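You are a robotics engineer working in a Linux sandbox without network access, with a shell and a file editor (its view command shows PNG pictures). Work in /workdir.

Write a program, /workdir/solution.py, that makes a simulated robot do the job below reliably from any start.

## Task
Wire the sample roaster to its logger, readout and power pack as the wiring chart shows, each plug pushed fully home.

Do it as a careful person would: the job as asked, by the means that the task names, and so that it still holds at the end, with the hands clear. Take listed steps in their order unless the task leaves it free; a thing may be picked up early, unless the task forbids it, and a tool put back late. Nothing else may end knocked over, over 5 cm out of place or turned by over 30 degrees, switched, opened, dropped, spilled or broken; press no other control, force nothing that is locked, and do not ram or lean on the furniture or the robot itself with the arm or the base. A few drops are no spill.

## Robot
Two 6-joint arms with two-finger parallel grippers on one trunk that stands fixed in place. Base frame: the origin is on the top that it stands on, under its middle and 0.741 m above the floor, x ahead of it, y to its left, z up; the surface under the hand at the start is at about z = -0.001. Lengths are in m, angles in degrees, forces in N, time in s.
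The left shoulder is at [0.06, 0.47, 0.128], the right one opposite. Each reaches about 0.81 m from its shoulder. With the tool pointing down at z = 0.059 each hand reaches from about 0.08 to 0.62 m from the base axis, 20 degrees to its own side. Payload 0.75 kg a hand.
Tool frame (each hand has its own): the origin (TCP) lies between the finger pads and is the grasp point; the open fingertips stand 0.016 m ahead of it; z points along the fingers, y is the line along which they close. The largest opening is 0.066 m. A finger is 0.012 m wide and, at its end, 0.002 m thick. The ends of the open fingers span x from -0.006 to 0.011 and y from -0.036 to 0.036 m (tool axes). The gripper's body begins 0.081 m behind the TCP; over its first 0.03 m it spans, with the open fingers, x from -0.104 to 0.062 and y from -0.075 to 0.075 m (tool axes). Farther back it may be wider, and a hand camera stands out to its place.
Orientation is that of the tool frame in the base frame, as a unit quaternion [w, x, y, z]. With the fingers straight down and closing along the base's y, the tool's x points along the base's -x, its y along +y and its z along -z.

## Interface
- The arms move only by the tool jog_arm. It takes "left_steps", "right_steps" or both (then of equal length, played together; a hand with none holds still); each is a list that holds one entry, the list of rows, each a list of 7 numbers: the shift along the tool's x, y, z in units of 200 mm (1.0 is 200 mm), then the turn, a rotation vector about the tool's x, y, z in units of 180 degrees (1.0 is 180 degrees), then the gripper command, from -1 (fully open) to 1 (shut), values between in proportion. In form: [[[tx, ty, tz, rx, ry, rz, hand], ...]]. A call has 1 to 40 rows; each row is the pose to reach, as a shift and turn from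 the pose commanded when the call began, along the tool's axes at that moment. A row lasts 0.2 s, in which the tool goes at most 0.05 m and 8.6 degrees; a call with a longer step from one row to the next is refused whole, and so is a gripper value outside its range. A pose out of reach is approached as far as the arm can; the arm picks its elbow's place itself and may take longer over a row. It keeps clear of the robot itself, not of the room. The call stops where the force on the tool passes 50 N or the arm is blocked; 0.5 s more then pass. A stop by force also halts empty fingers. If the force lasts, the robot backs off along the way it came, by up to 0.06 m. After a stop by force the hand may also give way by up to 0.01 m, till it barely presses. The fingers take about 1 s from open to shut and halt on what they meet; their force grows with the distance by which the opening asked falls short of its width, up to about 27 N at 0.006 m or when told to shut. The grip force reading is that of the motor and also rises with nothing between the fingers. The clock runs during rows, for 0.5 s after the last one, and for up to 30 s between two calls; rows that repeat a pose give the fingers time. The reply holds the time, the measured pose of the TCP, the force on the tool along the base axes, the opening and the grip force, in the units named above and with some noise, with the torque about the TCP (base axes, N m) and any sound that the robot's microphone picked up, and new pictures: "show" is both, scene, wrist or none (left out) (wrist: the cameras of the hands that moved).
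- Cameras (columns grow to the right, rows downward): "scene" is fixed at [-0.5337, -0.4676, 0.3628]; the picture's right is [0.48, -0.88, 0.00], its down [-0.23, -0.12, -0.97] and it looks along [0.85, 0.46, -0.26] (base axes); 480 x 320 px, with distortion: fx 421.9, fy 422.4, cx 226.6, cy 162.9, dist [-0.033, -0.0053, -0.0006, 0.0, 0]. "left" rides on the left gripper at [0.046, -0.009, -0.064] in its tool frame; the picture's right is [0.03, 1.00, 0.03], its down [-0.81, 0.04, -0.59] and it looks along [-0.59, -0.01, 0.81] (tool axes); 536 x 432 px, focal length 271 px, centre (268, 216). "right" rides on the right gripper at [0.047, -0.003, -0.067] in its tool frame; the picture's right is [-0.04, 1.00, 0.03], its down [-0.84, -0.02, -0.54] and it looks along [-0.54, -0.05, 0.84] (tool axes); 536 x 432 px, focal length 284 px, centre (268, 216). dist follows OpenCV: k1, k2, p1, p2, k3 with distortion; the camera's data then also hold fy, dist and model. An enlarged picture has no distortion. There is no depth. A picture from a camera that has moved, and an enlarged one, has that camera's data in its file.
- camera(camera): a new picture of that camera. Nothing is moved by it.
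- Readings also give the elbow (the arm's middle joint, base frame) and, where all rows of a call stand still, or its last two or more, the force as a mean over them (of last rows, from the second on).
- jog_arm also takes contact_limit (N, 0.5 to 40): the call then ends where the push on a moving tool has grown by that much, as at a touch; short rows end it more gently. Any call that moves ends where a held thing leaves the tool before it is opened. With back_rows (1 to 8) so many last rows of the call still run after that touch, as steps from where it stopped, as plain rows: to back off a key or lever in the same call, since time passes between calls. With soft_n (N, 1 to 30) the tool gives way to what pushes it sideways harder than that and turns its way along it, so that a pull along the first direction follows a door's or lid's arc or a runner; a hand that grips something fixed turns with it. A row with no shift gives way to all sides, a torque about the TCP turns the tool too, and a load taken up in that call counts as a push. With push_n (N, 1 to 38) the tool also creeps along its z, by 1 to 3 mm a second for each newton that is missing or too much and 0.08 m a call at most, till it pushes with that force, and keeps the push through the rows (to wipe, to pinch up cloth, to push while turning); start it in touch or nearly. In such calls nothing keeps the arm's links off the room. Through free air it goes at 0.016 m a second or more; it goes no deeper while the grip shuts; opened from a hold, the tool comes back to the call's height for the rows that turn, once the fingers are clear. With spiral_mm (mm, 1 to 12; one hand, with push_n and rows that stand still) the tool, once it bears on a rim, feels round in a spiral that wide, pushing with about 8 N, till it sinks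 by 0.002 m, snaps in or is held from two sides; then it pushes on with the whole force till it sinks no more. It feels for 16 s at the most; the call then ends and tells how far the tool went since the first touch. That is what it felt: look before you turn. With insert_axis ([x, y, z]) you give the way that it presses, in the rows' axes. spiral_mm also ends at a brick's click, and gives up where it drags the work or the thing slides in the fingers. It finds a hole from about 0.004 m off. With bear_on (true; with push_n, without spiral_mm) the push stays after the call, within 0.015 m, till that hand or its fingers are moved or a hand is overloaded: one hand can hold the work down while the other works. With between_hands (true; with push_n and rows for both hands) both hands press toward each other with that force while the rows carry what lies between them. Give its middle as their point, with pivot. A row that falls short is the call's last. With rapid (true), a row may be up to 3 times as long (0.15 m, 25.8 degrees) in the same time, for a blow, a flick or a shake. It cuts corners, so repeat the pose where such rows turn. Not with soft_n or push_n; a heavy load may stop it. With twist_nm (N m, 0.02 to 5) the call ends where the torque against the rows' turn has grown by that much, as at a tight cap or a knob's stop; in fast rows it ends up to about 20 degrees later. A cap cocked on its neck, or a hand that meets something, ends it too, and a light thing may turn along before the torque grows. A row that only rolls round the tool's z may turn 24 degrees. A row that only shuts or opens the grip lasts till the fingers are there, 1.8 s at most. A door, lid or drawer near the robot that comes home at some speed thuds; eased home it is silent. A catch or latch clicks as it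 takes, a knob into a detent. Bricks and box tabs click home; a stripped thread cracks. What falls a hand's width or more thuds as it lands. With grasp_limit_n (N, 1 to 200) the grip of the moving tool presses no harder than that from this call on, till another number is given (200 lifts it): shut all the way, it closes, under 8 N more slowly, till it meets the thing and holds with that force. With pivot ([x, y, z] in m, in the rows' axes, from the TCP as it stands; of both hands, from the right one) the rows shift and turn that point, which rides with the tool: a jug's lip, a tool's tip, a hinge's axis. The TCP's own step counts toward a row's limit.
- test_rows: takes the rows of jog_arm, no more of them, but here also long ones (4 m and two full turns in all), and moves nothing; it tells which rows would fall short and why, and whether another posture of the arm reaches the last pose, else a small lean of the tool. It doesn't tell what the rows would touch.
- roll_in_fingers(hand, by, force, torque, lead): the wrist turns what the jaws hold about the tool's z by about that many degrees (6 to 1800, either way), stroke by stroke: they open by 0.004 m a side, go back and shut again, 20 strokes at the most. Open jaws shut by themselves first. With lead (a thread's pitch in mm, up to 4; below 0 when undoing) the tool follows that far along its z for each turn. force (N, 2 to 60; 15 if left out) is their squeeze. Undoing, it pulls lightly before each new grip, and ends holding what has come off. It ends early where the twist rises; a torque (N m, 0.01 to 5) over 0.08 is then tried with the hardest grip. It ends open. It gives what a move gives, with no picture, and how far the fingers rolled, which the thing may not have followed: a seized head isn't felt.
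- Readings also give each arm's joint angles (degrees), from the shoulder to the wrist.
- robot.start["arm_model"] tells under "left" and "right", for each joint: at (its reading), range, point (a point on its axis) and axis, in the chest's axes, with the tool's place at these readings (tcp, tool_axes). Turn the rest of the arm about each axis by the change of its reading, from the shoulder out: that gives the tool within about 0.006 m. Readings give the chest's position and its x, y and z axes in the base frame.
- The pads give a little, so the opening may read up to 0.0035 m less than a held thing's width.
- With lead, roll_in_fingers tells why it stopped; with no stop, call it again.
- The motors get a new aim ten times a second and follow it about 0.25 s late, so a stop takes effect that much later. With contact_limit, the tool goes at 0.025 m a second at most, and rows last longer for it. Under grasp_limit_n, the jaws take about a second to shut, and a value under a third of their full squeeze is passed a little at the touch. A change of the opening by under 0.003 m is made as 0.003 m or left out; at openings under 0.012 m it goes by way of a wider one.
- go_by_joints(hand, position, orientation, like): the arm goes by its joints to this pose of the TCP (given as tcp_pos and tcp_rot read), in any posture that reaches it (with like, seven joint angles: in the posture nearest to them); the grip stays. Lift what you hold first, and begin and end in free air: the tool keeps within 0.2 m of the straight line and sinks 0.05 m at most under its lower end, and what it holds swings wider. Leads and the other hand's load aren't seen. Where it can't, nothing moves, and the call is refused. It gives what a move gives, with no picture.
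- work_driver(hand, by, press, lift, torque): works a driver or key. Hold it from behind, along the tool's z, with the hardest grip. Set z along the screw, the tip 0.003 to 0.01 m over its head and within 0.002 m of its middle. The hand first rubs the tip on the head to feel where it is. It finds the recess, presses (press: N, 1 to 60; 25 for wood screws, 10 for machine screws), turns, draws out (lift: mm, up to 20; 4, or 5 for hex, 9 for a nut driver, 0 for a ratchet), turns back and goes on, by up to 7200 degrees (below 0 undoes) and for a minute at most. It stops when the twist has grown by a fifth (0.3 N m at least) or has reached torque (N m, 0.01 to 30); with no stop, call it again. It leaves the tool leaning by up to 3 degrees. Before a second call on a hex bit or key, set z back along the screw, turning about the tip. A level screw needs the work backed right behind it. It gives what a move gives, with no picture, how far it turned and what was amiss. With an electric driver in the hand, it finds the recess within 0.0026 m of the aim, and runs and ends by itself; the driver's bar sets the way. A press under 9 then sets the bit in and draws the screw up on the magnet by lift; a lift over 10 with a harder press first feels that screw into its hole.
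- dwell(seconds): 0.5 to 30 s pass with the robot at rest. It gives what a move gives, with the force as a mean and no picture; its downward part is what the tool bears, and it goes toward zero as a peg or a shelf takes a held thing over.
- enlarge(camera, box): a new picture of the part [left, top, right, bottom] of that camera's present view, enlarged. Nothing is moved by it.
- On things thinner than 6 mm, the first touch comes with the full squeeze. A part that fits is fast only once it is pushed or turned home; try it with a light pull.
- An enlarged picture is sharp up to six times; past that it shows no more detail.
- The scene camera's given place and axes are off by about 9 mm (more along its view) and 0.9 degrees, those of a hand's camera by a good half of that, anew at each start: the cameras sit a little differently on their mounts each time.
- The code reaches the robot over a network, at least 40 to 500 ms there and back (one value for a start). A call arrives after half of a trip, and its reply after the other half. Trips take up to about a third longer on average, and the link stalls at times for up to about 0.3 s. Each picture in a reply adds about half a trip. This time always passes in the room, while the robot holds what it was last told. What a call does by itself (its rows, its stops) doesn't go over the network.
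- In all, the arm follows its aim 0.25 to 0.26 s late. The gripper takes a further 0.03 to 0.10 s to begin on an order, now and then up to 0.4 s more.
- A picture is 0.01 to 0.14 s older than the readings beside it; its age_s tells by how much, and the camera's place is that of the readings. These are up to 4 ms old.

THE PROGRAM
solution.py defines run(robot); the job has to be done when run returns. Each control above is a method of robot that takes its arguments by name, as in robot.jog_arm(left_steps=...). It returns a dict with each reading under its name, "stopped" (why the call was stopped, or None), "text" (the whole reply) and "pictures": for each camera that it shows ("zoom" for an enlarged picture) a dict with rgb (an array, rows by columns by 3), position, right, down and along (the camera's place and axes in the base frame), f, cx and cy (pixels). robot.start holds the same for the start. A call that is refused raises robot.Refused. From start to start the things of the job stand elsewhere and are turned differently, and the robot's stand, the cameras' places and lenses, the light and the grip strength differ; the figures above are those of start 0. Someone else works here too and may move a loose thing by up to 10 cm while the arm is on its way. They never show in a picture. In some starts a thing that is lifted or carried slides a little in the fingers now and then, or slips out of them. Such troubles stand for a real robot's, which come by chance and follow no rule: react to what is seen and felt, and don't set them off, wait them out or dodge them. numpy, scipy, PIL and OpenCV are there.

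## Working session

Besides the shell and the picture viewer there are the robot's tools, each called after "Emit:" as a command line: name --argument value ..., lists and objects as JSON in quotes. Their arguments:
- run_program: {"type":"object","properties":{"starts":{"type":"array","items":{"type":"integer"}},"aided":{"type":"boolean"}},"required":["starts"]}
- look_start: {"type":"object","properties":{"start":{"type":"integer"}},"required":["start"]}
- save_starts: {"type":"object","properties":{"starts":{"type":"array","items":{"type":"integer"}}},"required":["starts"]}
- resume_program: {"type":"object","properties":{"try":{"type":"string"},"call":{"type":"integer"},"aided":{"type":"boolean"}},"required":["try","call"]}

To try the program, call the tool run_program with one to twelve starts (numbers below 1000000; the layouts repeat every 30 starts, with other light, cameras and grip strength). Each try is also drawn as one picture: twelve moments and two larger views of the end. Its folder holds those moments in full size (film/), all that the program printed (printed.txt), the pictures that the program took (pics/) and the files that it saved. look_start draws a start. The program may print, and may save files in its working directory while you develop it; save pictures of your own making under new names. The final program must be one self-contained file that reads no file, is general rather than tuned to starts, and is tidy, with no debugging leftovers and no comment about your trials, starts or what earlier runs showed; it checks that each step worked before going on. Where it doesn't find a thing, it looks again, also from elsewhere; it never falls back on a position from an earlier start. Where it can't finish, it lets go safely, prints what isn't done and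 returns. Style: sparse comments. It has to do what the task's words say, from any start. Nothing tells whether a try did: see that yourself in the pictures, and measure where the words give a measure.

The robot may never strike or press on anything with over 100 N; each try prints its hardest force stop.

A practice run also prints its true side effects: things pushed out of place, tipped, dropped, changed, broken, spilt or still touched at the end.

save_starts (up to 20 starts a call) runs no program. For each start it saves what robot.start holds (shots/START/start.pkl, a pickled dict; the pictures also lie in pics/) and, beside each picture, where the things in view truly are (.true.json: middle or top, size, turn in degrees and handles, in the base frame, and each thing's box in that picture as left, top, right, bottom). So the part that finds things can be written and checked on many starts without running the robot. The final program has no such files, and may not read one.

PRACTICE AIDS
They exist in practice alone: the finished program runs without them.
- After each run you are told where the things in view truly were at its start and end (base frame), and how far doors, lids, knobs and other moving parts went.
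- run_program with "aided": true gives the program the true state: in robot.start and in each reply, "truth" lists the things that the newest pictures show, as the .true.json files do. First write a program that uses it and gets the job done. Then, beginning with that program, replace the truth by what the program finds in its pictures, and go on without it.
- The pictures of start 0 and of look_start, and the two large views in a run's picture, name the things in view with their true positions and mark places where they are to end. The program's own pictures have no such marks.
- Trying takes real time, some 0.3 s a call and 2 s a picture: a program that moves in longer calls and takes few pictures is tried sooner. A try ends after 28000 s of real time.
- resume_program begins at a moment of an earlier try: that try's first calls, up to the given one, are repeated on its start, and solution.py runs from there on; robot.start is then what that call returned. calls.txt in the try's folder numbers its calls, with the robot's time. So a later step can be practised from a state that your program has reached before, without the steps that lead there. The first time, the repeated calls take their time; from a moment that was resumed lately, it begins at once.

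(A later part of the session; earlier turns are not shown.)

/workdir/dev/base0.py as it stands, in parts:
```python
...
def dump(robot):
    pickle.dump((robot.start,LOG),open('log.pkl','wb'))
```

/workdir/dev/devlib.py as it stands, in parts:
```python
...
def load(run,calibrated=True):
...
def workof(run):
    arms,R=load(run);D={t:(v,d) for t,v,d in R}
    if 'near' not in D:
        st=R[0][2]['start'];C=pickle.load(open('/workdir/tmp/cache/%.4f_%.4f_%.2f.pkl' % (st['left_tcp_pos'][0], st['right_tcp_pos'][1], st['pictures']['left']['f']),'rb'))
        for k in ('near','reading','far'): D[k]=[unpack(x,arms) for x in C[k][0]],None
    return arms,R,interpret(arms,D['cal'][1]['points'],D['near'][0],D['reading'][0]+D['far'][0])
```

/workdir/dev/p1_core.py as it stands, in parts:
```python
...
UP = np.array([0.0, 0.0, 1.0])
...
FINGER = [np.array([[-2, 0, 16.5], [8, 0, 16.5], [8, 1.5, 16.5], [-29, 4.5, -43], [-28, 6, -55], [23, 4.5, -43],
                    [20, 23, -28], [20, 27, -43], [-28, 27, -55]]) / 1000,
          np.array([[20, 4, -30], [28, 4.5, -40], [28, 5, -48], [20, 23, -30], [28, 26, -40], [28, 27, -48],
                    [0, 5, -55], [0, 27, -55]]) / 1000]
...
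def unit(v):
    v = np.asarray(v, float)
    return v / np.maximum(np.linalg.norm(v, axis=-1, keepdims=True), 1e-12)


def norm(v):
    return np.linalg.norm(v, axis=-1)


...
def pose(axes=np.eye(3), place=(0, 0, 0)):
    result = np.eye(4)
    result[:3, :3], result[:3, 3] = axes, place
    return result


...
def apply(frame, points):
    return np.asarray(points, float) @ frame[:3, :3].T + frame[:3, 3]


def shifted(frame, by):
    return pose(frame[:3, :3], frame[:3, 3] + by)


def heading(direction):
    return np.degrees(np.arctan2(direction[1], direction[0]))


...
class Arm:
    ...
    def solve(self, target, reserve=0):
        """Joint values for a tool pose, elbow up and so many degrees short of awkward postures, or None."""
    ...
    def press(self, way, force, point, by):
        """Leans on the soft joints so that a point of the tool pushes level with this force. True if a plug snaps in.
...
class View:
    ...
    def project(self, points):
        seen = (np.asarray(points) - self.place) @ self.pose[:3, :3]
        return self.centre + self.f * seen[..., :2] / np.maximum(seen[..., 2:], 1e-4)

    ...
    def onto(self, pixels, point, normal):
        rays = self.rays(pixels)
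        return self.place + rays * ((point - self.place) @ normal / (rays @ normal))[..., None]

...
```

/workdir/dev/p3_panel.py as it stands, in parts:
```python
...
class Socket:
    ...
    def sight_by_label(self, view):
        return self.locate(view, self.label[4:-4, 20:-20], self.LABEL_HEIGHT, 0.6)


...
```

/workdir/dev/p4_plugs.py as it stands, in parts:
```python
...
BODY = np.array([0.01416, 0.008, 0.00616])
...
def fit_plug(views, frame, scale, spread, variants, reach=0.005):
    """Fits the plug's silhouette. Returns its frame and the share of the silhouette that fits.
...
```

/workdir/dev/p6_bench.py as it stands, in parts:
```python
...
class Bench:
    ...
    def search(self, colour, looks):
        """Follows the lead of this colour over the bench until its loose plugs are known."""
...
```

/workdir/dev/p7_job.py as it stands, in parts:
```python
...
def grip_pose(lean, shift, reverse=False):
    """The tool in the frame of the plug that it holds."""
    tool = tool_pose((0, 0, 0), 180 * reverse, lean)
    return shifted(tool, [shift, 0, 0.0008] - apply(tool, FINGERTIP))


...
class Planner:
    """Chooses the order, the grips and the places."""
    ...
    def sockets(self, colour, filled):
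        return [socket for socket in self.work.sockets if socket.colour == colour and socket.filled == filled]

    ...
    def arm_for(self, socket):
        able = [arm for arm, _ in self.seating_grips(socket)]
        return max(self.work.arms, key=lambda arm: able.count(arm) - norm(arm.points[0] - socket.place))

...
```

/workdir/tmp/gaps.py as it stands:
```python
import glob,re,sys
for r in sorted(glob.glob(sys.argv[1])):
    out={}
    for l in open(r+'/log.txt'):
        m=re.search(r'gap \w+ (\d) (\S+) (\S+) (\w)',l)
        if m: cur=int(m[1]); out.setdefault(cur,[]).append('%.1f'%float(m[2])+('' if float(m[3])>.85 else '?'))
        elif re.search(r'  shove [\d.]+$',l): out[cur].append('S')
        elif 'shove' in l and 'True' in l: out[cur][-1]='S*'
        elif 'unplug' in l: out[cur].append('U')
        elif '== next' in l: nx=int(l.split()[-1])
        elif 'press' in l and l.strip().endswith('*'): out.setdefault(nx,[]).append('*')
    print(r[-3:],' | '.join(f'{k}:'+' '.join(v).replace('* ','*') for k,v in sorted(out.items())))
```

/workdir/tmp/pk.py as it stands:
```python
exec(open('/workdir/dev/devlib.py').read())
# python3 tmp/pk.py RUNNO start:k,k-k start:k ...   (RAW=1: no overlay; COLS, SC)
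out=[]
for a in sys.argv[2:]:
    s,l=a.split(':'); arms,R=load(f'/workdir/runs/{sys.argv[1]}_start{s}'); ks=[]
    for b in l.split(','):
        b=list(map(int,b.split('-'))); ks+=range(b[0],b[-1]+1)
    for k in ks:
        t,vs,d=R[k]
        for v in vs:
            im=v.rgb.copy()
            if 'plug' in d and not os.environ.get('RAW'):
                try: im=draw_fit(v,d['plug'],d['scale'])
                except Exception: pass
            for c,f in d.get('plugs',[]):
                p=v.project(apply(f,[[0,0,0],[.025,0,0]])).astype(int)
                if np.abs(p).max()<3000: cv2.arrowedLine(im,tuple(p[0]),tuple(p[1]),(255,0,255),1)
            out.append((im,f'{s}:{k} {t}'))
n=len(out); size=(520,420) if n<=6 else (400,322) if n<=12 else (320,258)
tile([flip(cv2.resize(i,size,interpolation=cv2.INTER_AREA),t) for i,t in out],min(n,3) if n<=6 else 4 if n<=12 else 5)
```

View /workdir/tmp/m.png

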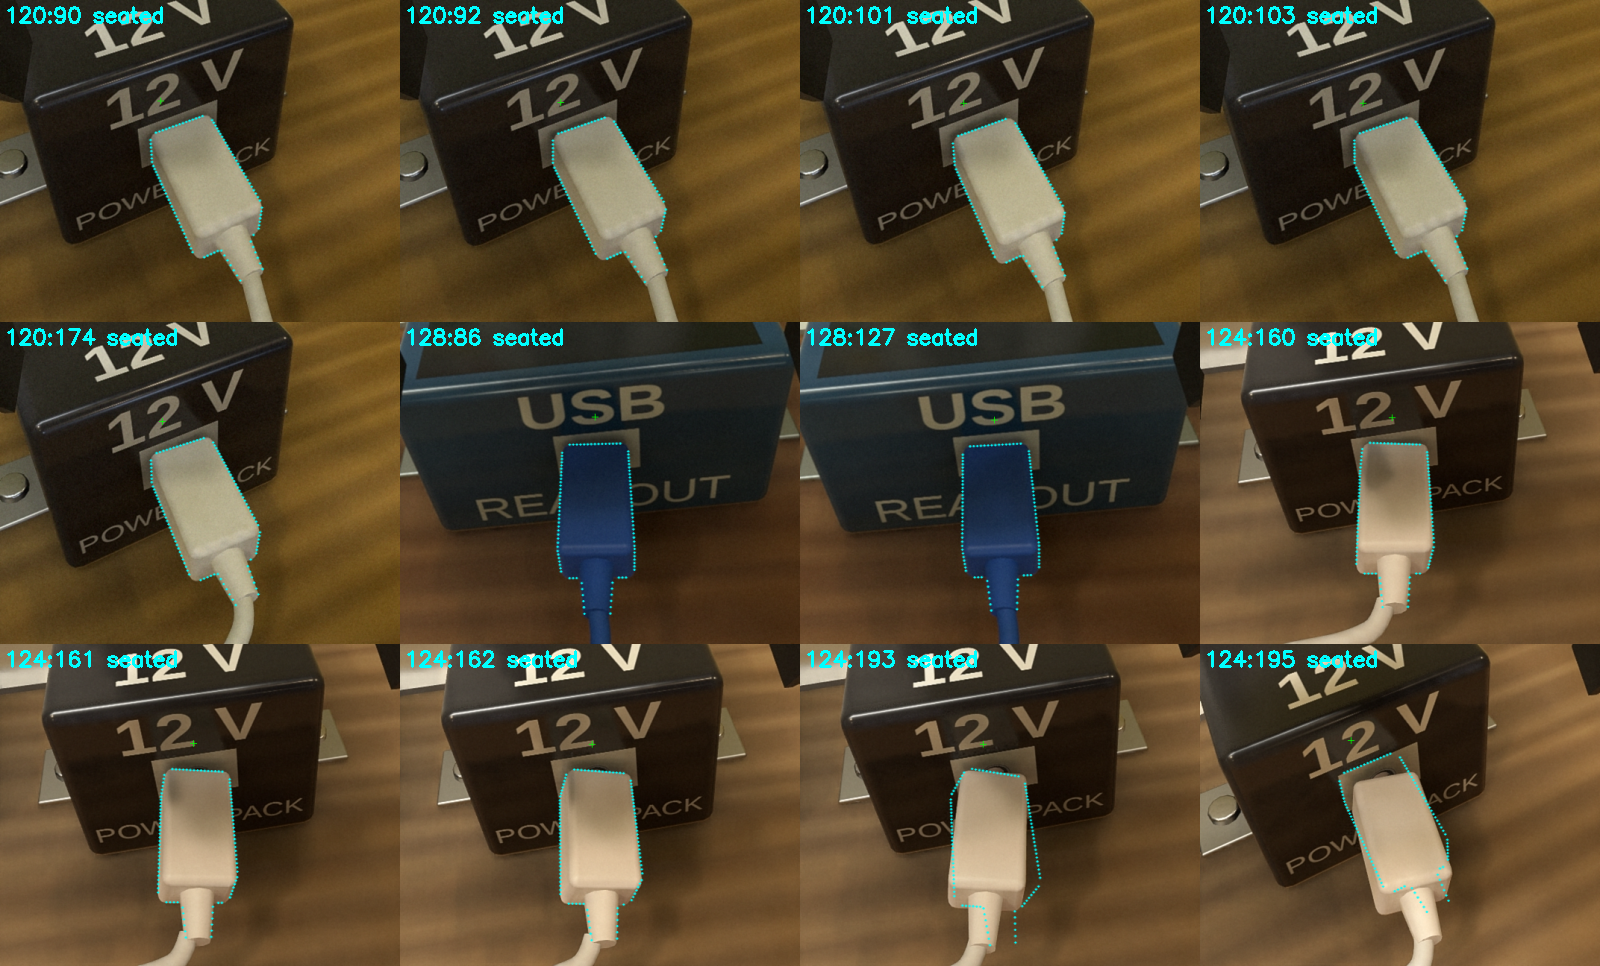

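```bash
cd /workdir; grep -H 'heard' runs/019*/log.txt | cut -c11-120; cat > tmp/g1.py <<'EOF'
exec(open('/workdir/dev/devlib.py').read())
def log(*a): pass
for st in sys.argv[2:]:
    arms,R,work=workof(f'/workdir/runs/{sys.argv[1]}_start{st}')
    rows=[]
    for k,(t,vs,d) in enumerate(R):
        if t!='seated': continue
        v=vs[0]; s=work.sockets[d['socket']]; s.frame=d['frame']
        place=s.sight_by_label(v)
        old=-(d['plug'][:3,3]-place)@work.ahead-BODY[0]*work.scale
        fr,share=fit_plug([v],d['plug'],work.scale,(0.003,0.001,1e-3,0.15,0.08,0.08),[],0.002)
        front=v.onto(v.project(apply(fr,[BODY[0]*work.scale,0,0])),place,UP)
        tr=min([x for x in v.truth if x['name']==s.colour+' plug'],key=lambda x:norm(np.array(x['centre'])-fr[:3,3]),default=None)
        rows.append((d['socket'],k,old*1000,(place-front)@work.ahead*1000,np.degrees(fr[2,0]),heading(fr[:3,0])-work.yaw,share,tr))
    pickle.dump((rows,work.yaw,work.scale),open(f'/workdir/tmp/g1_{st}.pkl','wb'))
    if st==sys.argv[2]: print(rows[0])
EOF
(python3 tmp/g1.py 019 120 121 122 123 124 125 & python3 tmp/g1.py 019 126 127 128 129 130 131; wait)
```

```text
tart120/log.txt:[ 93]    ~ 615.8 ['heard: pop']
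tart120/log.txt:[104]    ~ 743.4 ['heard: pop']
tart120/log.txt:[115]    ~ 861.4 ['heard: pop']
tart121/log.txt:[ 51]    ~ 308.0 ['heard: pop']
tart122/log.txt:[204]    ~ 1358.1 ['heard: pop']
tart127/log.txt:[ 72]    ~ 574.6 ['heard: pop']
(3, 16, np.float64(0.031280550478339844), np.float64(0.017240608075219172), np.float64(0.20277554049568058), np.float64(-0.3208385524953332), 1.0, {'name': 'green plug', 'centre': [0.397, -0.044, 0.029], 'size': [0.016, 0.012, 0.05], 'yaw': -102.0, 'tilt': 90, 'foot_top_z': [0.023, 0.035]})
(3, 16, np.float64(0.17523169740965744), np.float64(0.06613786433641759), np.float64(1.2069073677613198), np.float64(0.9796798833573455), 1.0, {'name': 'green plug', 'centre': [0.38, 0.003, 0.031], 'size': [0.016, 0.012, 0.051], 'yaw': -104.0, 'tilt': 91, 'foot_top_z': [0.024, 0.037]})
```

```bash
cd /workdir && cat > tmp/g2.py <<'EOF'
import pickle,numpy as np
A=[]
for st in range(120,132):
    rows,yaw,sc=pickle.load(open(f'tmp/g1_{st}.pkl','rb'))
    A+=[r[2:6] for r in rows if r[6]>.65]
    print(st,' '.join('%d[%d] %.1f>%.1f p%d/%s y%d|'%(*r[:5],r[7] and r[7].get('tilt',0)-90,r[5]) for r in sorted(rows,key=lambda r:r[:2]) if r[6]>.65 and (r[2]>.95 or r[3]>.55)))
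A=np.array(A);print(np.percentile(A[:,:2],[1,10,25,50,75,90,95,99],axis=0).T.round(2))
EOF
python3 tmp/g2.py; awk '/== next blue 6/{c++} c==2' runs/019_start121/log.txt | head -32| cut -c1-190; sed -n 250,300p runs/019_start124/log.txt | cut -c1-190
```

```text
120 0[74] 0.8>0.8 p-1/0 y0| 0[75] 0.9>0.7 p0/2 y1| 2[24] 0.7>1.0 p-1/-2 y0| 9[91] 1.1>0.8 p2/4 y0| 9[92] 1.4>1.0 p2/4 y0| 9[101] 2.1>1.8 p2/4 y-1| 9[102] 1.6>1.2 p2/4 y-1| 9[103] 1.3>1.0 p1/4 y0| 9[112] 1.6>1.3 p2/4 y-1| 9[113] 1.6>1.2 p2/4 y0| 9[114] 1.4>1.1 p2/4 y0| 9[133] 0.9>0.6 p1/3 y0|
121 3[34] 0.9>1.0 p0/0 y0| 6[50] 0.8>0.8 p0/1 y0| 8[133] 0.7>1.0 p-1/1 y-3| 8[134] 1.2>1.3 p0/4 y-1| 8[135] 1.2>1.2 p0/4 y-1| 9[85] 0.4>0.6 p-1/0 y0| 9[112] 0.4>0.7 p-1/1 y-2| 9[136] 0.4>0.6 p-1/1 y-2|
122 2[198] 0.7>0.6 p0/1 y1| 3[218] 0.6>0.9 p-2/1 y0| 4[215] 0.2>0.6 p-1/0 y0| 7[219] 1.5>1.3 p1/2 y2| 8[155] 0.5>0.6 p-1/-1 y-3| 8[221] 0.6>0.7 p0/0 y-4| 9[72] 0.6>0.9 p-2/-3 y-2| 9[201] 1.2>1.2 p0/1 y-2| 9[202] 1.2>1.0 p1/4 y0| 9[203] 1.3>1.1 p1/4 y0|
123 0[78] 0.7>0.9 p-1/-1 y0| 0[128] 0.9>1.1 p0/0 y0| 1[126] 0.7>0.7 p0/0 y0| 4[69] 1.1>1.3 p-1/0 y0| 7[100] 1.7>1.6 p0/1 y-1| 7[101] 1.0>0.8 p1/4 y0| 7[102] 1.0>0.8 p1/4 y0| 7[135] 1.0>0.8 p1/4 y0| 7[136] 0.6>0.6 p0/2 y0| 8[43] 0.7>0.6 p0/2 y0| 8[137] 0.6>0.6 p0/2 y0|
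124 0[182] 0.6>0.6 p0/1 y2| 6[186] 0.9>0.7 p2/4 y0| 6[187] 1.0>0.7 p2/4 y0| 6[188] 0.9>0.6 p2/4 y0| 7[189] 0.6>0.7 p0/0 y-4| 8[190] 0.9>0.7 p0/3 y0| 9[160] 0.8>0.7 p0/0 y-5| 9[161] 2.4>2.1 p2/5 y-4| 9[162] 2.9>2.5 p3/6 y-3| 9[193] 3.1>3.1 p1/1 y-9| 9[194] 3.2>3.2 p0/1 y-9| 9[197] 3.3>3.2 p0/1 y-9| 9[200] 3.3>3.3 p0/1 y-9| 9[203] 3.3>3.2 p0/1 y-9| 9[204] 3.2>3.3 p0/1 y-9| 9[205] 2.9>3.1 p1/1 y-9| 9[206] 3.3>3.3 p1/1 y-9| 9[209] 3.3>3.2 p0/1 y-9| 9[210] 3.2>3.3 p0/1 y-9| 9[211] 3.1>3.1 p0/1 y-9| 9[212] 3.3>3.3 p1/1 y-9| 9[213] 3.3>3.3 p0/1 y-9| 9[215] 3.3>3.2 p0/1 y-9| 9[218] 3.3>3.3 p0/1 y-9| 9[219] 3.2>3.3 p0/1 y-9| 9[221] 3.2>3.2 p0/1 y-9| 9[222] 3.2>3.3 p0/1 y-9| 9[224] 3.2>3.2 p0/1 y-9| 9[225] 3.3>3.3 p0/1 y-9| 9[227] 3.3>3.2 p0/1 y-9| 9[228] 3.3>3.3 p0/1 y-9| 9[229] 3.0>3.2 p1/1 y-9| 9[230] 3.3>3.3 p1/1 y-9| 9[233] 3.3>3.3 p0/1 y-9| 9[234] 3.3>3.3 p0/1 y-9| 9[235] 2.9>3.1 p1/1 y-9| 9[236] 3.3>3.2 p0/1 y-9| 9[237] 3.2>3.3 p0/1 y-9| 9[239] 3.3>3.2 p0/1 y-9| 9[241] 3.1>3.1 p1/1 y-9| 9[242] 3.3>3.2 p0/1 y-9| 9[243] 3.2>3.3 p0/1 y-9| 9[245] 3.3>3.2 p0/1 y-9| 9[246] 3.3>3.3 p0/1 y-9| 9[248] 3.3>3.3 p1/1 y-9| 9[251] 3.2>3.2 p0/1 y-9| 9[252] 3.3>3.3 p1/1 y-9| 9[254] 3.3>3.2 p0/1 y-9| 9[255] 3.2>3.3 p0/1 y-9| 9[257] 3.3>3.3 p0/1 y-9| 9[258] 3.3>3.3 p0/1 y-9| 9[260] 3.3>3.2 p0/1 y-9| 9[261] 3.2>3.3 p0/1 y-9| 9[262] 2.1>3.3 p1/1 y-10| 9[263] 3.3>3.2 p1/1 y-9| 9[264] 3.2>3.3 p0/1 y-9| 9[265] 2.0>3.3 p0/1 y-10| 9[266] 3.3>3.3 p0/1 y-9| 9[267] 3.3>3.3 p0/1 y-9| 9[269] 3.3>3.3 p1/1 y-9| 9[270] 3.3>3.3 p0/1 y-9| 9[272] 3.3>3.2 p0/1 y-9| 9[273] 3.3>3.3 p0/1 y-9| 9[275] 3.3>3.2 p0/1 y-9| 9[277] 2.9>3.2 p1/1 y-9| 9[278] 3.3>3.2 p0/1 y-9| 9[279] 3.3>3.3 p0/1 y-9| 9[280] 3.0>3.2 p0/1 y-9| 9[281] 3.2>3.2 p0/1 y-9| 9[284] 3.3>3.3 p0/1 y-9| 9[285] 3.2>3.3 p0/1 y-9| 9[286] 3.1>3.2 p0/1 y-9|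 9[287] 3.2>3.2 p0/1 y-9| 9[288] 3.2>3.3 p0/1 y-9| 9[289] 2.9>3.2 p0/1 y-9| 9[290] 3.3>3.2 p0/1 y-9| 9[291] 3.3>3.3 p1/1 y-9| 9[292] 3.2>3.1 p0/1 y-9| 9[293] 3.3>3.3 p1/1 y-9|
125 0[32] 1.3>1.2 p0/0 y0| 1[123] 1.5>1.5 p0/1 y0|
126 0[52] 1.4>1.3 p0/0 y0| 0[53] 1.1>0.9 p0/1 y1|
127 0[54] 1.5>1.4 p0/0 y0| 1[105] 1.1>1.1 p0/0 y-1| 3[142] 0.3>0.6 p-1/0 y0| 8[147] 0.4>0.6 p-1/0 y0| 9[69] 1.3>1.4 p-1/0 y0| 9[70] 1.3>1.2 p0/4 y0| 9[71] 1.4>1.3 p0/4 y0|
128 4[47] 0.7>0.7 p0/0 y0| 4[120] 0.8>0.8 p0/0 y1| 4[121] 0.8>0.8 p0/1 y1| 8[86] 1.1>1.2 p0/-1 y-4| 8[87] 1.2>1.1 p0/2 y-3| 8[88] 1.0>1.1 p0/2 y-3| 8[125] 0.9>0.9 p0/1 y-3| 8[126] 1.0>1.0 p0/2 y-2| 8[127] 1.1>1.1 p0/2 y-2| 9[114] 1.5>1.3 p0/1 y-1| 9[115] 0.7>0.6 p0/1 y-1|
129 2[74] 0.3>0.6 p-1/-1 y-1| 2[178] 0.6>0.8 p-1/1 y0| 9[173] 1.0>1.0 p0/0 y-1| 9[174] 1.0>0.7 p1/4 y0|
130 5[190] 1.1>1.2 p-1/-1 y1| 6[198] 0.5>0.6 p0/0 y1| 8[155] 0.3>0.6 p-2/-1 y2| 9[101] 0.7>0.6 p0/2 y0| 9[197] 0.5>0.6 p0/2 y0|
131 8[63] 1.0>1.2 p-1/0 y0| 8[64] 0.7>0.6 p0/2 y0|
[[-0.35 -0.11  0.04  0.42  1.29  3.25  3.28  3.31]
 [-0.22  0.    0.13  0.46  1.21  3.25  3.27  3.29]]
[ 44] == next blue 6
[ 45] inspect blue [0.4154 0.0237 0.0036] 28 1.0 d [-0.054  0.007]
[ 46] grip 0.02 right 25 0 False winding 24
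[ 46]   hover [-0.8 -0.7  0.1] [ 0.02 -0.    1.  ] 0.96 z 6.8
[ 47]   hover [ 0.4  0.3 -0.5] [ 0.01 -0.    1.  ] 0.96 z 6.4
[ 48]   miss [0.3 0.1 0.5]
[ 48]   shut 15.3
[ 48]   held [ 3.1  0.4 17.4] [ 0.1  0.5 -0.1] 0.99
[ 50]   sight [ 0.    0.01 -0.18] 0.99
[ 50]     before [-3.5  0.1 -0.1] for 0.1 0.0 -0.1
[ 50]     advance [ 1.4  1.1 -0.7] for 0.1 0.0 -0.1
[ 50]     press 10 [ 9.2 -0.1 -0.6] *
[ 50]   label [0.   0.2  0.86] 0.94
[ 50]   gap blue 6 0.79 1.0 right
[ 51]   down [-1.1 -0.5 -0.2]
[ 51]   shove 5.9
[ 51]     shove 12 [-2.1 -0.6  1.5] False
[ 51]    ~ 308.0 ['heard: pop']
[ 51]     shove 20 [-73.9  46.2 -11.2] False
[ 51]     shove 27 [-114.1   68.1  -10.5] False
[ 51] !! trouble the right arm did not get where it was sent
[ 51] == next red 0
[ 52] inspect red [0.3049 0.2771 0.0036] 79 0.9 d [-0.147  0.007]
[ 53] grip 0.04 left 30 0 False winding 75
[ 53]   hover [ 1.   0.9 -0.6] [ 0.01 -0.    1.  ] 0.88 z 6.1
[ 54]   hover [ 0.1  0.2 -0.2] [ 0.01 -0.01  1.  ] 0.91 z 5.9
[ 55]   miss [ 0.6  0.6 -1.3]
[ 55]   shut 15.3
[ 55]   held [ 3.5 -1.1 15.4] [0.  0.7 0.4] 0.98
[ 57]   sight [-0.    0.02 -0.27] 0.98
[ 57]     before [-4.2  0.5 -1. ] for 0.1 0.0 -0.0
[ 57]     advance [ 0.2 -1.8  0.4] for 0.1 0.0 -0.0
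[156]   hover [-0.5  1.   1. ] [-0.02  0.01  1.  ] 1.0 z 7.7
[157]   hover [ 0.1 -0.2 -0.2] [-0.01  0.    1.  ] 1.0 z 7.5
[158]   miss [ 0.2 -1.4 -1.4]
[158]   shut 14.8
[158]   held [ 3.2 -0.3 15.8] [ 0.6  0.  -0.3] 0.77
[160]   sight None 0.81
[160]     before [-3.4  2.8  1.1] for 0.1 0.0 -0.1
[160]     advance [ 0.7  1.7 -0.7] for 0.1 0.0 -0.1
[160]     press 10 [ 5.2  1.5 -0.9] 
[160]     press 10.0 [ 7.5  1.1 -2.9] 
[160]     before [-2.9  0.7 -0.1] for 0.1 0.0 -0.1
[160]     advance [ 1.6  0.4 -0.9] for 0.1 0.0 -0.1
[160]     press 10 [7.7 1.4 0.7] 
[160]     press 10.0 [10.7  1.1  0.7] *
[160]   label [ 0.   -0.41  0.14] 0.93
[160]   gap white 9 0.81 0.91 right
[161]   down [-1.5 -1.3 -0.4]
[161]   shove 0.0
[161]     shove 12 [-2.7  3.6  4.7] False
[161]    ~ 958.9 ['stopped in row 4 (right hand): the force on the tool passed its limit at 56 N (the readings are from after the stop);  one']
[161]     shove 20 [-2.7  3.8  4.3] False
[161]    ~ 961.7 ['stopped in row 5 (right hand): the force on the tool passed its limit at 66 N (the readings are from after the stop);  one']
[161]     shove 27 [-2.8  3.9  3.8] False
[161]   label [ 0.   -0.01 -0.27] 0.94
[161]   gap white 9 2.41 0.94 right
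[162]   down [-0.9  1.  -0.4]
[162]   shove 0.0
[162]     shove 12 [-2.7  4.2  3.8] False
[162]     shove 20 [1.1 8.4 3.9] False
[162]    ~ 984.0 ['stopped in row 6 (right hand): the force on the tool passed its limit at 53 N (the readings are from after the stop);  one']
[162]     shove 27 [1.4 8.7 1.8] False
[162]    ~ 986.8 ['stopped in row 5 (right hand): the force on the tool passed its limit at 59 N (the readings are from after the stop);  one']
[162]     shove 33 [1.4 8.6 0.7] False
[162]    ~ 989.5 ['stopped in row 5 (right hand): the force on the tool passed its limit at 70 N (the readings are from after the stop);  one']
[162]     shove 39 [ 1.2  8.6 -0.2] False
[162]   label [ 0.   -0.17  0.01] 0.94
[162]   gap white 9 2.94 0.94 right
[163] unplug
[163]   down [0.1 0.1 0.3]
[163]    ~ 1006.3 ['stopped in row 4 (right hand): the held thing left the tool;  one']
[163] !! trouble the right arm did not get where it was sent
[163] == next yellow 5
[164] inspect yellow [ 0.0703 -0.1352  0.0007] -118 0.97 d [-0.299  0.007]
[165] grip 1.15 right 15 0 False winding -106
[165]   hover [0.8 0.9 0. ] [-0.02  0.    1.  ] 0.95 z 6.5
[166]   hover [-0.1 -0.  -0.1] [-0.03 -0.    1.  ] 0.97 z 6.5
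[167]   miss [0.7 0.8 0.3]
[167]   shut 14.8
[167] lay down [ 0.1167 -0.1339  0.0003] -118
[168] == next yellow 5
[169] inspect yellow [ 0.1154 -0.1364  0.0008] -113 0.98 d [-0.255  0.007]
```

```bash
cd /workdir && cat > tmp/g3.py <<'EOF'
import glob,re,sys,pickle,numpy as np
A=[]
for st in range(120,132):
    rows,yaw,sc=pickle.load(open(f'tmp/g1_{st}.pkl','rb')); G={r[1]:r for r in rows}
    seq=[]
    for l in open(f'runs/019_start{st}/log.txt'):
        if '== next' in l: nx=int(l.split()[-1])
        if 'advance' in l: seq=[]
        m=re.search(r'\[ *(\d+)\] +press (\S+) \[(.*)\] (\*?)',l)
        if m:
            p=list(map(float,m[3].split())); seq.append('%g:%.1f'%(float(m[2]),p[0]))
            if m[4] and int(m[1]) in G:
                pin=(13 if nx<6 else 9)*sc; g=G[int(m[1])]
                A.append((g[3],pin-p[0],st,nx,p[1],p[2],g[5],g[7] and g[7].get('tilt',90)-90,' '.join(seq)))
A.sort(reverse=True)
for a in A[:24]+A[60:70]: print('gap %.1f short %.1f  %d s%d lat %.1f %.1f yaw %.0f tilt %s  %s'%a)
print(np.corrcoef([a[0] for a in A],[a[1] for a in A])[0,1],len(A))
EOF
python3 tmp/g3.py; grep -n -E ' 30[5-9]\.| 31[0-4]\.' runs/019_start121/calls.txt | cut -c1-250
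```

```text
gap 1.8 short 1.4  120 s9 lat -0.4 -0.7 yaw -2 tilt 4  10:3.6 10:4.3 17.5:7.6
gap 1.6 short 1.6  123 s7 lat 0.3 0.0 yaw -1 tilt 1  10:7.2
gap 1.5 short 1.8  125 s1 lat 0.5 0.4 yaw 0 tilt 1  10:6.0 10:9.0 10:11.7
gap 1.4 short 1.3  127 s9 lat 0.6 0.4 yaw 0 tilt 0  10:3.3 10:4.4 17.5:8.0
gap 1.4 short 1.7  127 s0 lat 0.1 0.3 yaw -1 tilt 0  10:6.7 10:11.8
gap 1.3 short 2.4  128 s9 lat 0.3 0.3 yaw -1 tilt 1  10:2.4 10:6.7
gap 1.3 short 1.3  126 s0 lat 0.5 0.3 yaw 0 tilt 0  10:6.2 10:11.5
gap 1.3 short 0.5  123 s4 lat 0.2 -0.3 yaw 1 tilt 0  10:8.3 10:12.2
gap 1.3 short 1.1  120 s9 lat 0.8 -0.5 yaw -1 tilt 4  10:3.2 10:4.0 17.5:7.9
gap 1.2 short 0.5  130 s5 lat -0.1 -0.4 yaw 1 tilt -1  10:7.9 10:12.6
gap 1.2 short 1.9  125 s0 lat 0.4 0.3 yaw -0 tilt 0  10:5.1 10:8.7 10:11.6
gap 1.2 short 1.2  128 s8 lat 0.1 0.1 yaw -4 tilt -1  10:7.9
gap 1.2 short 0.7  131 s8 lat 1.0 0.4 yaw -1 tilt 0  10:4.8 10:8.4
gap 1.1 short 1.4  127 s1 lat 0.4 0.1 yaw -1 tilt 0  10:6.9 10:12.1
gap 1.0 short 0.5  120 s2 lat -0.0 -0.0 yaw 0 tilt -2  10:7.0 10:10.9 10:12.5
gap 1.0 short 0.9  121 s3 lat -0.2 -0.6 yaw 0 tilt 0  10:8.2 10:12.5
gap 0.9 short 2.2  122 s9 lat 0.3 2.2 yaw -2 tilt -3  10:0.9 10:2.5 17.5:5.1 17.5:5.4 25:7.0
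gap 0.9 short 0.3  123 s0 lat 0.6 0.1 yaw -0 tilt -1  10:6.5 10:10.2 10:12.4
gap 0.8 short 0.1  121 s6 lat -0.1 -0.6 yaw -0 tilt 1  10:9.2
gap 0.8 short 0.5  120 s0 lat -0.4 0.4 yaw -0 tilt 0  10:7.0 10:9.9 10:12.5
gap 0.7 short -1.7  124 s9 lat 1.1 0.7 yaw -5 tilt 0  10:7.7 10:10.7
gap 0.7 short 0.6  128 s4 lat 0.3 0.0 yaw -0 tilt 0  10:6.8 10:12.5
gap 0.7 short 0.6  123 s1 lat 0.4 0.6 yaw 0 tilt 0  10:7.3 10:12.1
gap 0.6 short -0.5  129 s2 lat 1.4 -0.0 yaw -1 tilt -1  10:7.9 10:10.0 17.5:13.6
gap 0.2 short 0.1  120 s5 lat -0.1 0.3 yaw -0 tilt 0  10:8.1 10:8.8 17.5:12.9
gap 0.2 short -0.0  125 s3 lat 0.2 0.0 yaw -0 tilt -1  10:7.6 10:8.8 17.5:13.5
gap 0.2 short 0.6  122 s1 lat 0.3 0.1 yaw 0 tilt 0  10:7.9 10:12.8
gap 0.2 short -0.9  123 s3 lat 0.0 -0.0 yaw 1 tilt 0  10:7.4 10:9.6 17.5:13.6
gap 0.2 short -0.7  125 s4 lat 0.5 -0.3 yaw 0 tilt 0  10:7.8 10:9.3 17.5:14.2
gap 0.2 short 0.2  126 s7 lat 0.3 -0.2 yaw 0 tilt 1  10:2.9 10:3.5 17.5:8.6
gap 0.2 short 0.0  125 s7 lat 0.3 -0.2 yaw -1 tilt 0  10:4.2 10:5.7 17.5:9.3
gap 0.2 short 0.5  129 s8 lat 0.0 0.0 yaw 0 tilt 1  10:5.7 10:8.6
gap 0.2 short 0.0  127 s9 lat 0.2 0.1 yaw 0 tilt 0  10:3.3 10:5.3 17.5:9.3
gap 0.2 short -0.4  126 s8 lat -0.0 -0.1 yaw -1 tilt -1  10:4.1 10:7.6 10:9.2
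0.4755161473164388 125
161:161 306.0 s jog_arm
162:162 308.0 s jog_arm
163:163 311.7 s jog_arm
164:164 312.8 s jog_arm
165:165 314.3 s jog_arm
```

```bash
cd /workdir; cat > tmp/x.py <<'EOF'
exec(open('/workdir/dev/devlib.py').read())
def log(*a): pass
arms,R,work=workof('/workdir/runs/019_start121')
P=Planner(work,None); s=work.sockets[6]; arm=P.arm_for(s)
back=s.frame@pose(place=[-2*BODY[0]*work.scale-.0008,0,-.0035])
for lean in (32,26,38,20):
    t=back@grip_pose(lean,-.0075); print(lean,[None if arm.solve(shifted(t,u*UP),1) is None else np.degrees(arm.solve(shifted(t,u*UP),1)).round(1) for u in (0,.05)])
arm.q=arm.solve(back@grip_pose(32,-.0075))
arm.send=lambda c:(print(np.degrees(np.array(c)).round(1)),{'text':''})[1]
arm.press(s.frame[:3,0],20,FINGER[0][0],.003)
up,lo=arm.points[2]-arm.points[1],arm.points[4]-arm.points[2]; print('straight at',np.degrees(np.arccos(unit(up)@unit(lo))),np.degrees(arm.offset))
EOF
python3 tmp/x.py; awk '/== next white 9/{c++} c>=1&&c<=11' runs/019_start124/log.txt | grep -v -E 'hover|miss|down \[ ?-?[0-9]\.[0-9 ] |cord' | cut -c1-170
```

```text
32 [array([ 59.8,  41.8,  67.3, -30.1,  54.6,  72.7]), array([ 59.8,  38.7,  63.1, -27.8,  60.9,  68.4])]
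26 [array([ 58.1,  43.6,  61.9, -22.1,  59.4,  65.6]), array([ 58.1,  41. ,  56.8, -20.7,  66.3,  62.2])]
38 [array([ 61.5,  40.7,  72. , -39. ,  51.1,  81.1]), array([ 61.5,  37.1,  68.4, -35.9,  56.6,  75.6])]
20 [array([ 56.3,  46.2,  55.4, -15.2,  65.4,  59.7]), array([ 56.3,  44.3,  49.3, -14.4,  73. ,  57.2])]
[[ 57.1  42.1  66.7 -30.7  54.1  72.5]
 [ 54.4  42.3  66.2 -31.4  53.7  72.4]
 [ 51.7  42.6  65.6 -32.1  53.3  72.2]
 [ 51.7  42.6  65.6 -32.1  53.3  72.2]]
[[ 59.8  41.8  67.3 -30.1  54.6  72.7]
 [ 59.8  41.8  67.3 -30.1  54.6  72.7]]
straight at 11.21849844861765 [ 0.4942  0.0752  0.0336 -1.9446  1.5234 -1.8476]
[ 92] == next white 9
[ 93] inspect white [ 0.1782 -0.1719  0.0017] -145 0.96 d [-0.186  0.008]
[ 94] grip 1.34 right 0 0 False winding -133
[ 96]   shut 14.8
[ 96] lay down [ 0.1575 -0.1821  0.0003] -146
[ 97] == next white 9
[ 98] inspect white [ 0.1634 -0.1802  0.0031] -155 0.99 d [-0.199  0.009]
[ 99] grip 1.3 right 25 0.003 False winding -143
[101]   shut 14.8
[101] lay down [ 0.1551 -0.1933  0.0003] -155
[102] == next white 9
[103] inspect white [ 0.162  -0.1899  0.0026] -156 0.92 d [-0.198  0.008]
[104] grip 1.35 right 15 0 False winding -144
[106]   shut 15.7
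[106] lay down [ 0.153  -0.2034  0.0003] -156
[107] == next white 9
[108] inspect white [ 0.1665 -0.1963  0.0016] -149 0.89 d [-0.193  0.007]
[109] tow 0.1 1 right [0.034 0.021 0.   ]
[111] == next white 9
[112] inspect white [ 0.1953 -0.1802  0.0031] -137 0.98 d [-0.168  0.009]
[113] grip 1.56 right 20 0.003 True winding -125
[115]   shut 14.8
[115] lay down [ 0.1811 -0.1912  0.0003] -12
[116] == next white 9
[117] inspect white [ 0.1843 -0.1905  0.0006] -41 0.99 d [-0.176  0.006]
[118] tow 0.1 1 right [-0.03   0.027  0.   ]
[120] == next white 9
[121] inspect white [ 0.1507 -0.1649  0.    ] -63 0.99 d [-0.214  0.006]
[122] grip 0.09 right 20 0 False winding -51
[124]   shut 14.8
[124]   held [ 3.7 -0.2 16.9] [ 0.9 -0.5 -1.5] 0.76
[126]   sight None 0.65
[126] !! trouble something is in front of the socket for the white plug
[126] lay down [ 0.2449 -0.3715  0.0003] -12
[127] == next white 9
[128] inspect white [ 0.2451 -0.3795  0.001 ] -1 0.97 d [-0.079  0.007]
[129] grip 0.15 right 15 0 False winding 11
[131]   shut 14.8
[131]   held [ 2.5 -0.3 17.9] [ 1.  -0.8 -0.2] 0.83
[133]   sight None 0.33
[133] !! trouble something is in front of the socket for the white plug
[133] lay down [ 0.2452 -0.3703  0.0003] -12
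[134] == next white 9
[135] inspect white [ 0.2471 -0.3839  0.0016] -6 0.98 d [-0.076  0.007]
[136] grip 0.71 right 10 -0.004 False winding 6
[138]   shut 14.8
[138]   held [-1.6 -0.4 18.3] [ 0.  -0.3 -0.5] 0.81
[140]   sight None 0.76
[140]     before [-3.   2.6 -0. ] for 0.1 -0.0 -0.1
[140]     advance [0.3 1.8 0.3] for 0.1 -0.0 -0.1
[140]     press 10 [6.3 1.1 2.2] 
[140]    ~ 816.1 ['stopped in row 5 (right hand): the held thing left the tool;  one']
[140] !! trouble the right hand has met something
[140] search white [ 0.3389 -0.1947  0.0003]
[141] search white [ 0.29   -0.1842  0.0003]
[142] search white [ 0.318  -0.2925  0.0003]
[143] == next white 9
[144] inspect white [ 0.2915 -0.4585  0.0281] -22 0.91 d [-0.018  0.034]
[145] grip 0.09 right 20 0 False winding -10
[147]   shut 15.3
[147]   held [ 5.9 -0.3 17.2] [ 0.9 14.4 -1.4] 0.84
[149]   sight None 0.92
[149] !! trouble the plug has slid too far in the fingers
[149] lay down [ 0.2698 -0.2551  0.0003] -12
[150] == next white 9
[151] inspect white [ 0.2415 -0.2898  0.0009] -75 0.82 d [-0.1    0.007]
[152] tow 0.09 7 right [0.021 0.034 0.   ]
```

```bash
cd /workdir && grep 'sight None' runs/019_start{129,130,125,120,131}/log.txt | cut -c15-70 | tr '\n' ' '; python3 tmp/pk.py 019 124:125,132,139,159 $(for s in 129 130 125 120 131; do echo -n "$s:"; grep 'sight None' runs/019_start$s/log.txt | sed -E 's/^\[ *([0-9]+).*/\1/' | awk '{print $1-1}' | head -6| paste -sd,; done) && echo ok
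```

```text
129/log.txt:[ 33]   sight None 0.71 129/log.txt:[ 40]   sight None 0.45 129/log.txt:[ 66]   sight None 0.61 129/log.txt:[ 74]   sight None 0.41 129/log.txt:[ 82]   sight None 0.48 129/log.txt:[119]   sight None 0.58 129/log.txt:[129]   sight None 0.44 129/log.txt:[152]   sight None 0.58 129/log.txt:[168]   sight None 0.52 130/log.txt:[ 29]   sight None 0.41 130/log.txt:[ 37]   sight None 0.71 130/log.txt:[ 49]   sight None 0.54 130/log.txt:[ 85]   sight None 0.67 130/log.txt:[ 93]   sight None 0.69 130/log.txt:[109]   sight None 0.68 130/log.txt:[116]   sight None 0.77 130/log.txt:[124]   sight None 0.75 130/log.txt:[132]   sight None 0.94 130/log.txt:[140]   sight None 0.79 130/log.txt:[148]   sight None 0.94 130/log.txt:[155]   sight None 0.82 125/log.txt:[ 94]   sight None 0.8 120/log.txt:[159]   sight None 0.64 120/log.txt:[166]   sight None 0.55 131/log.txt:[ 94]   sight None 0.92 131/log.txt:[174]   sight None 0.97 ok
```

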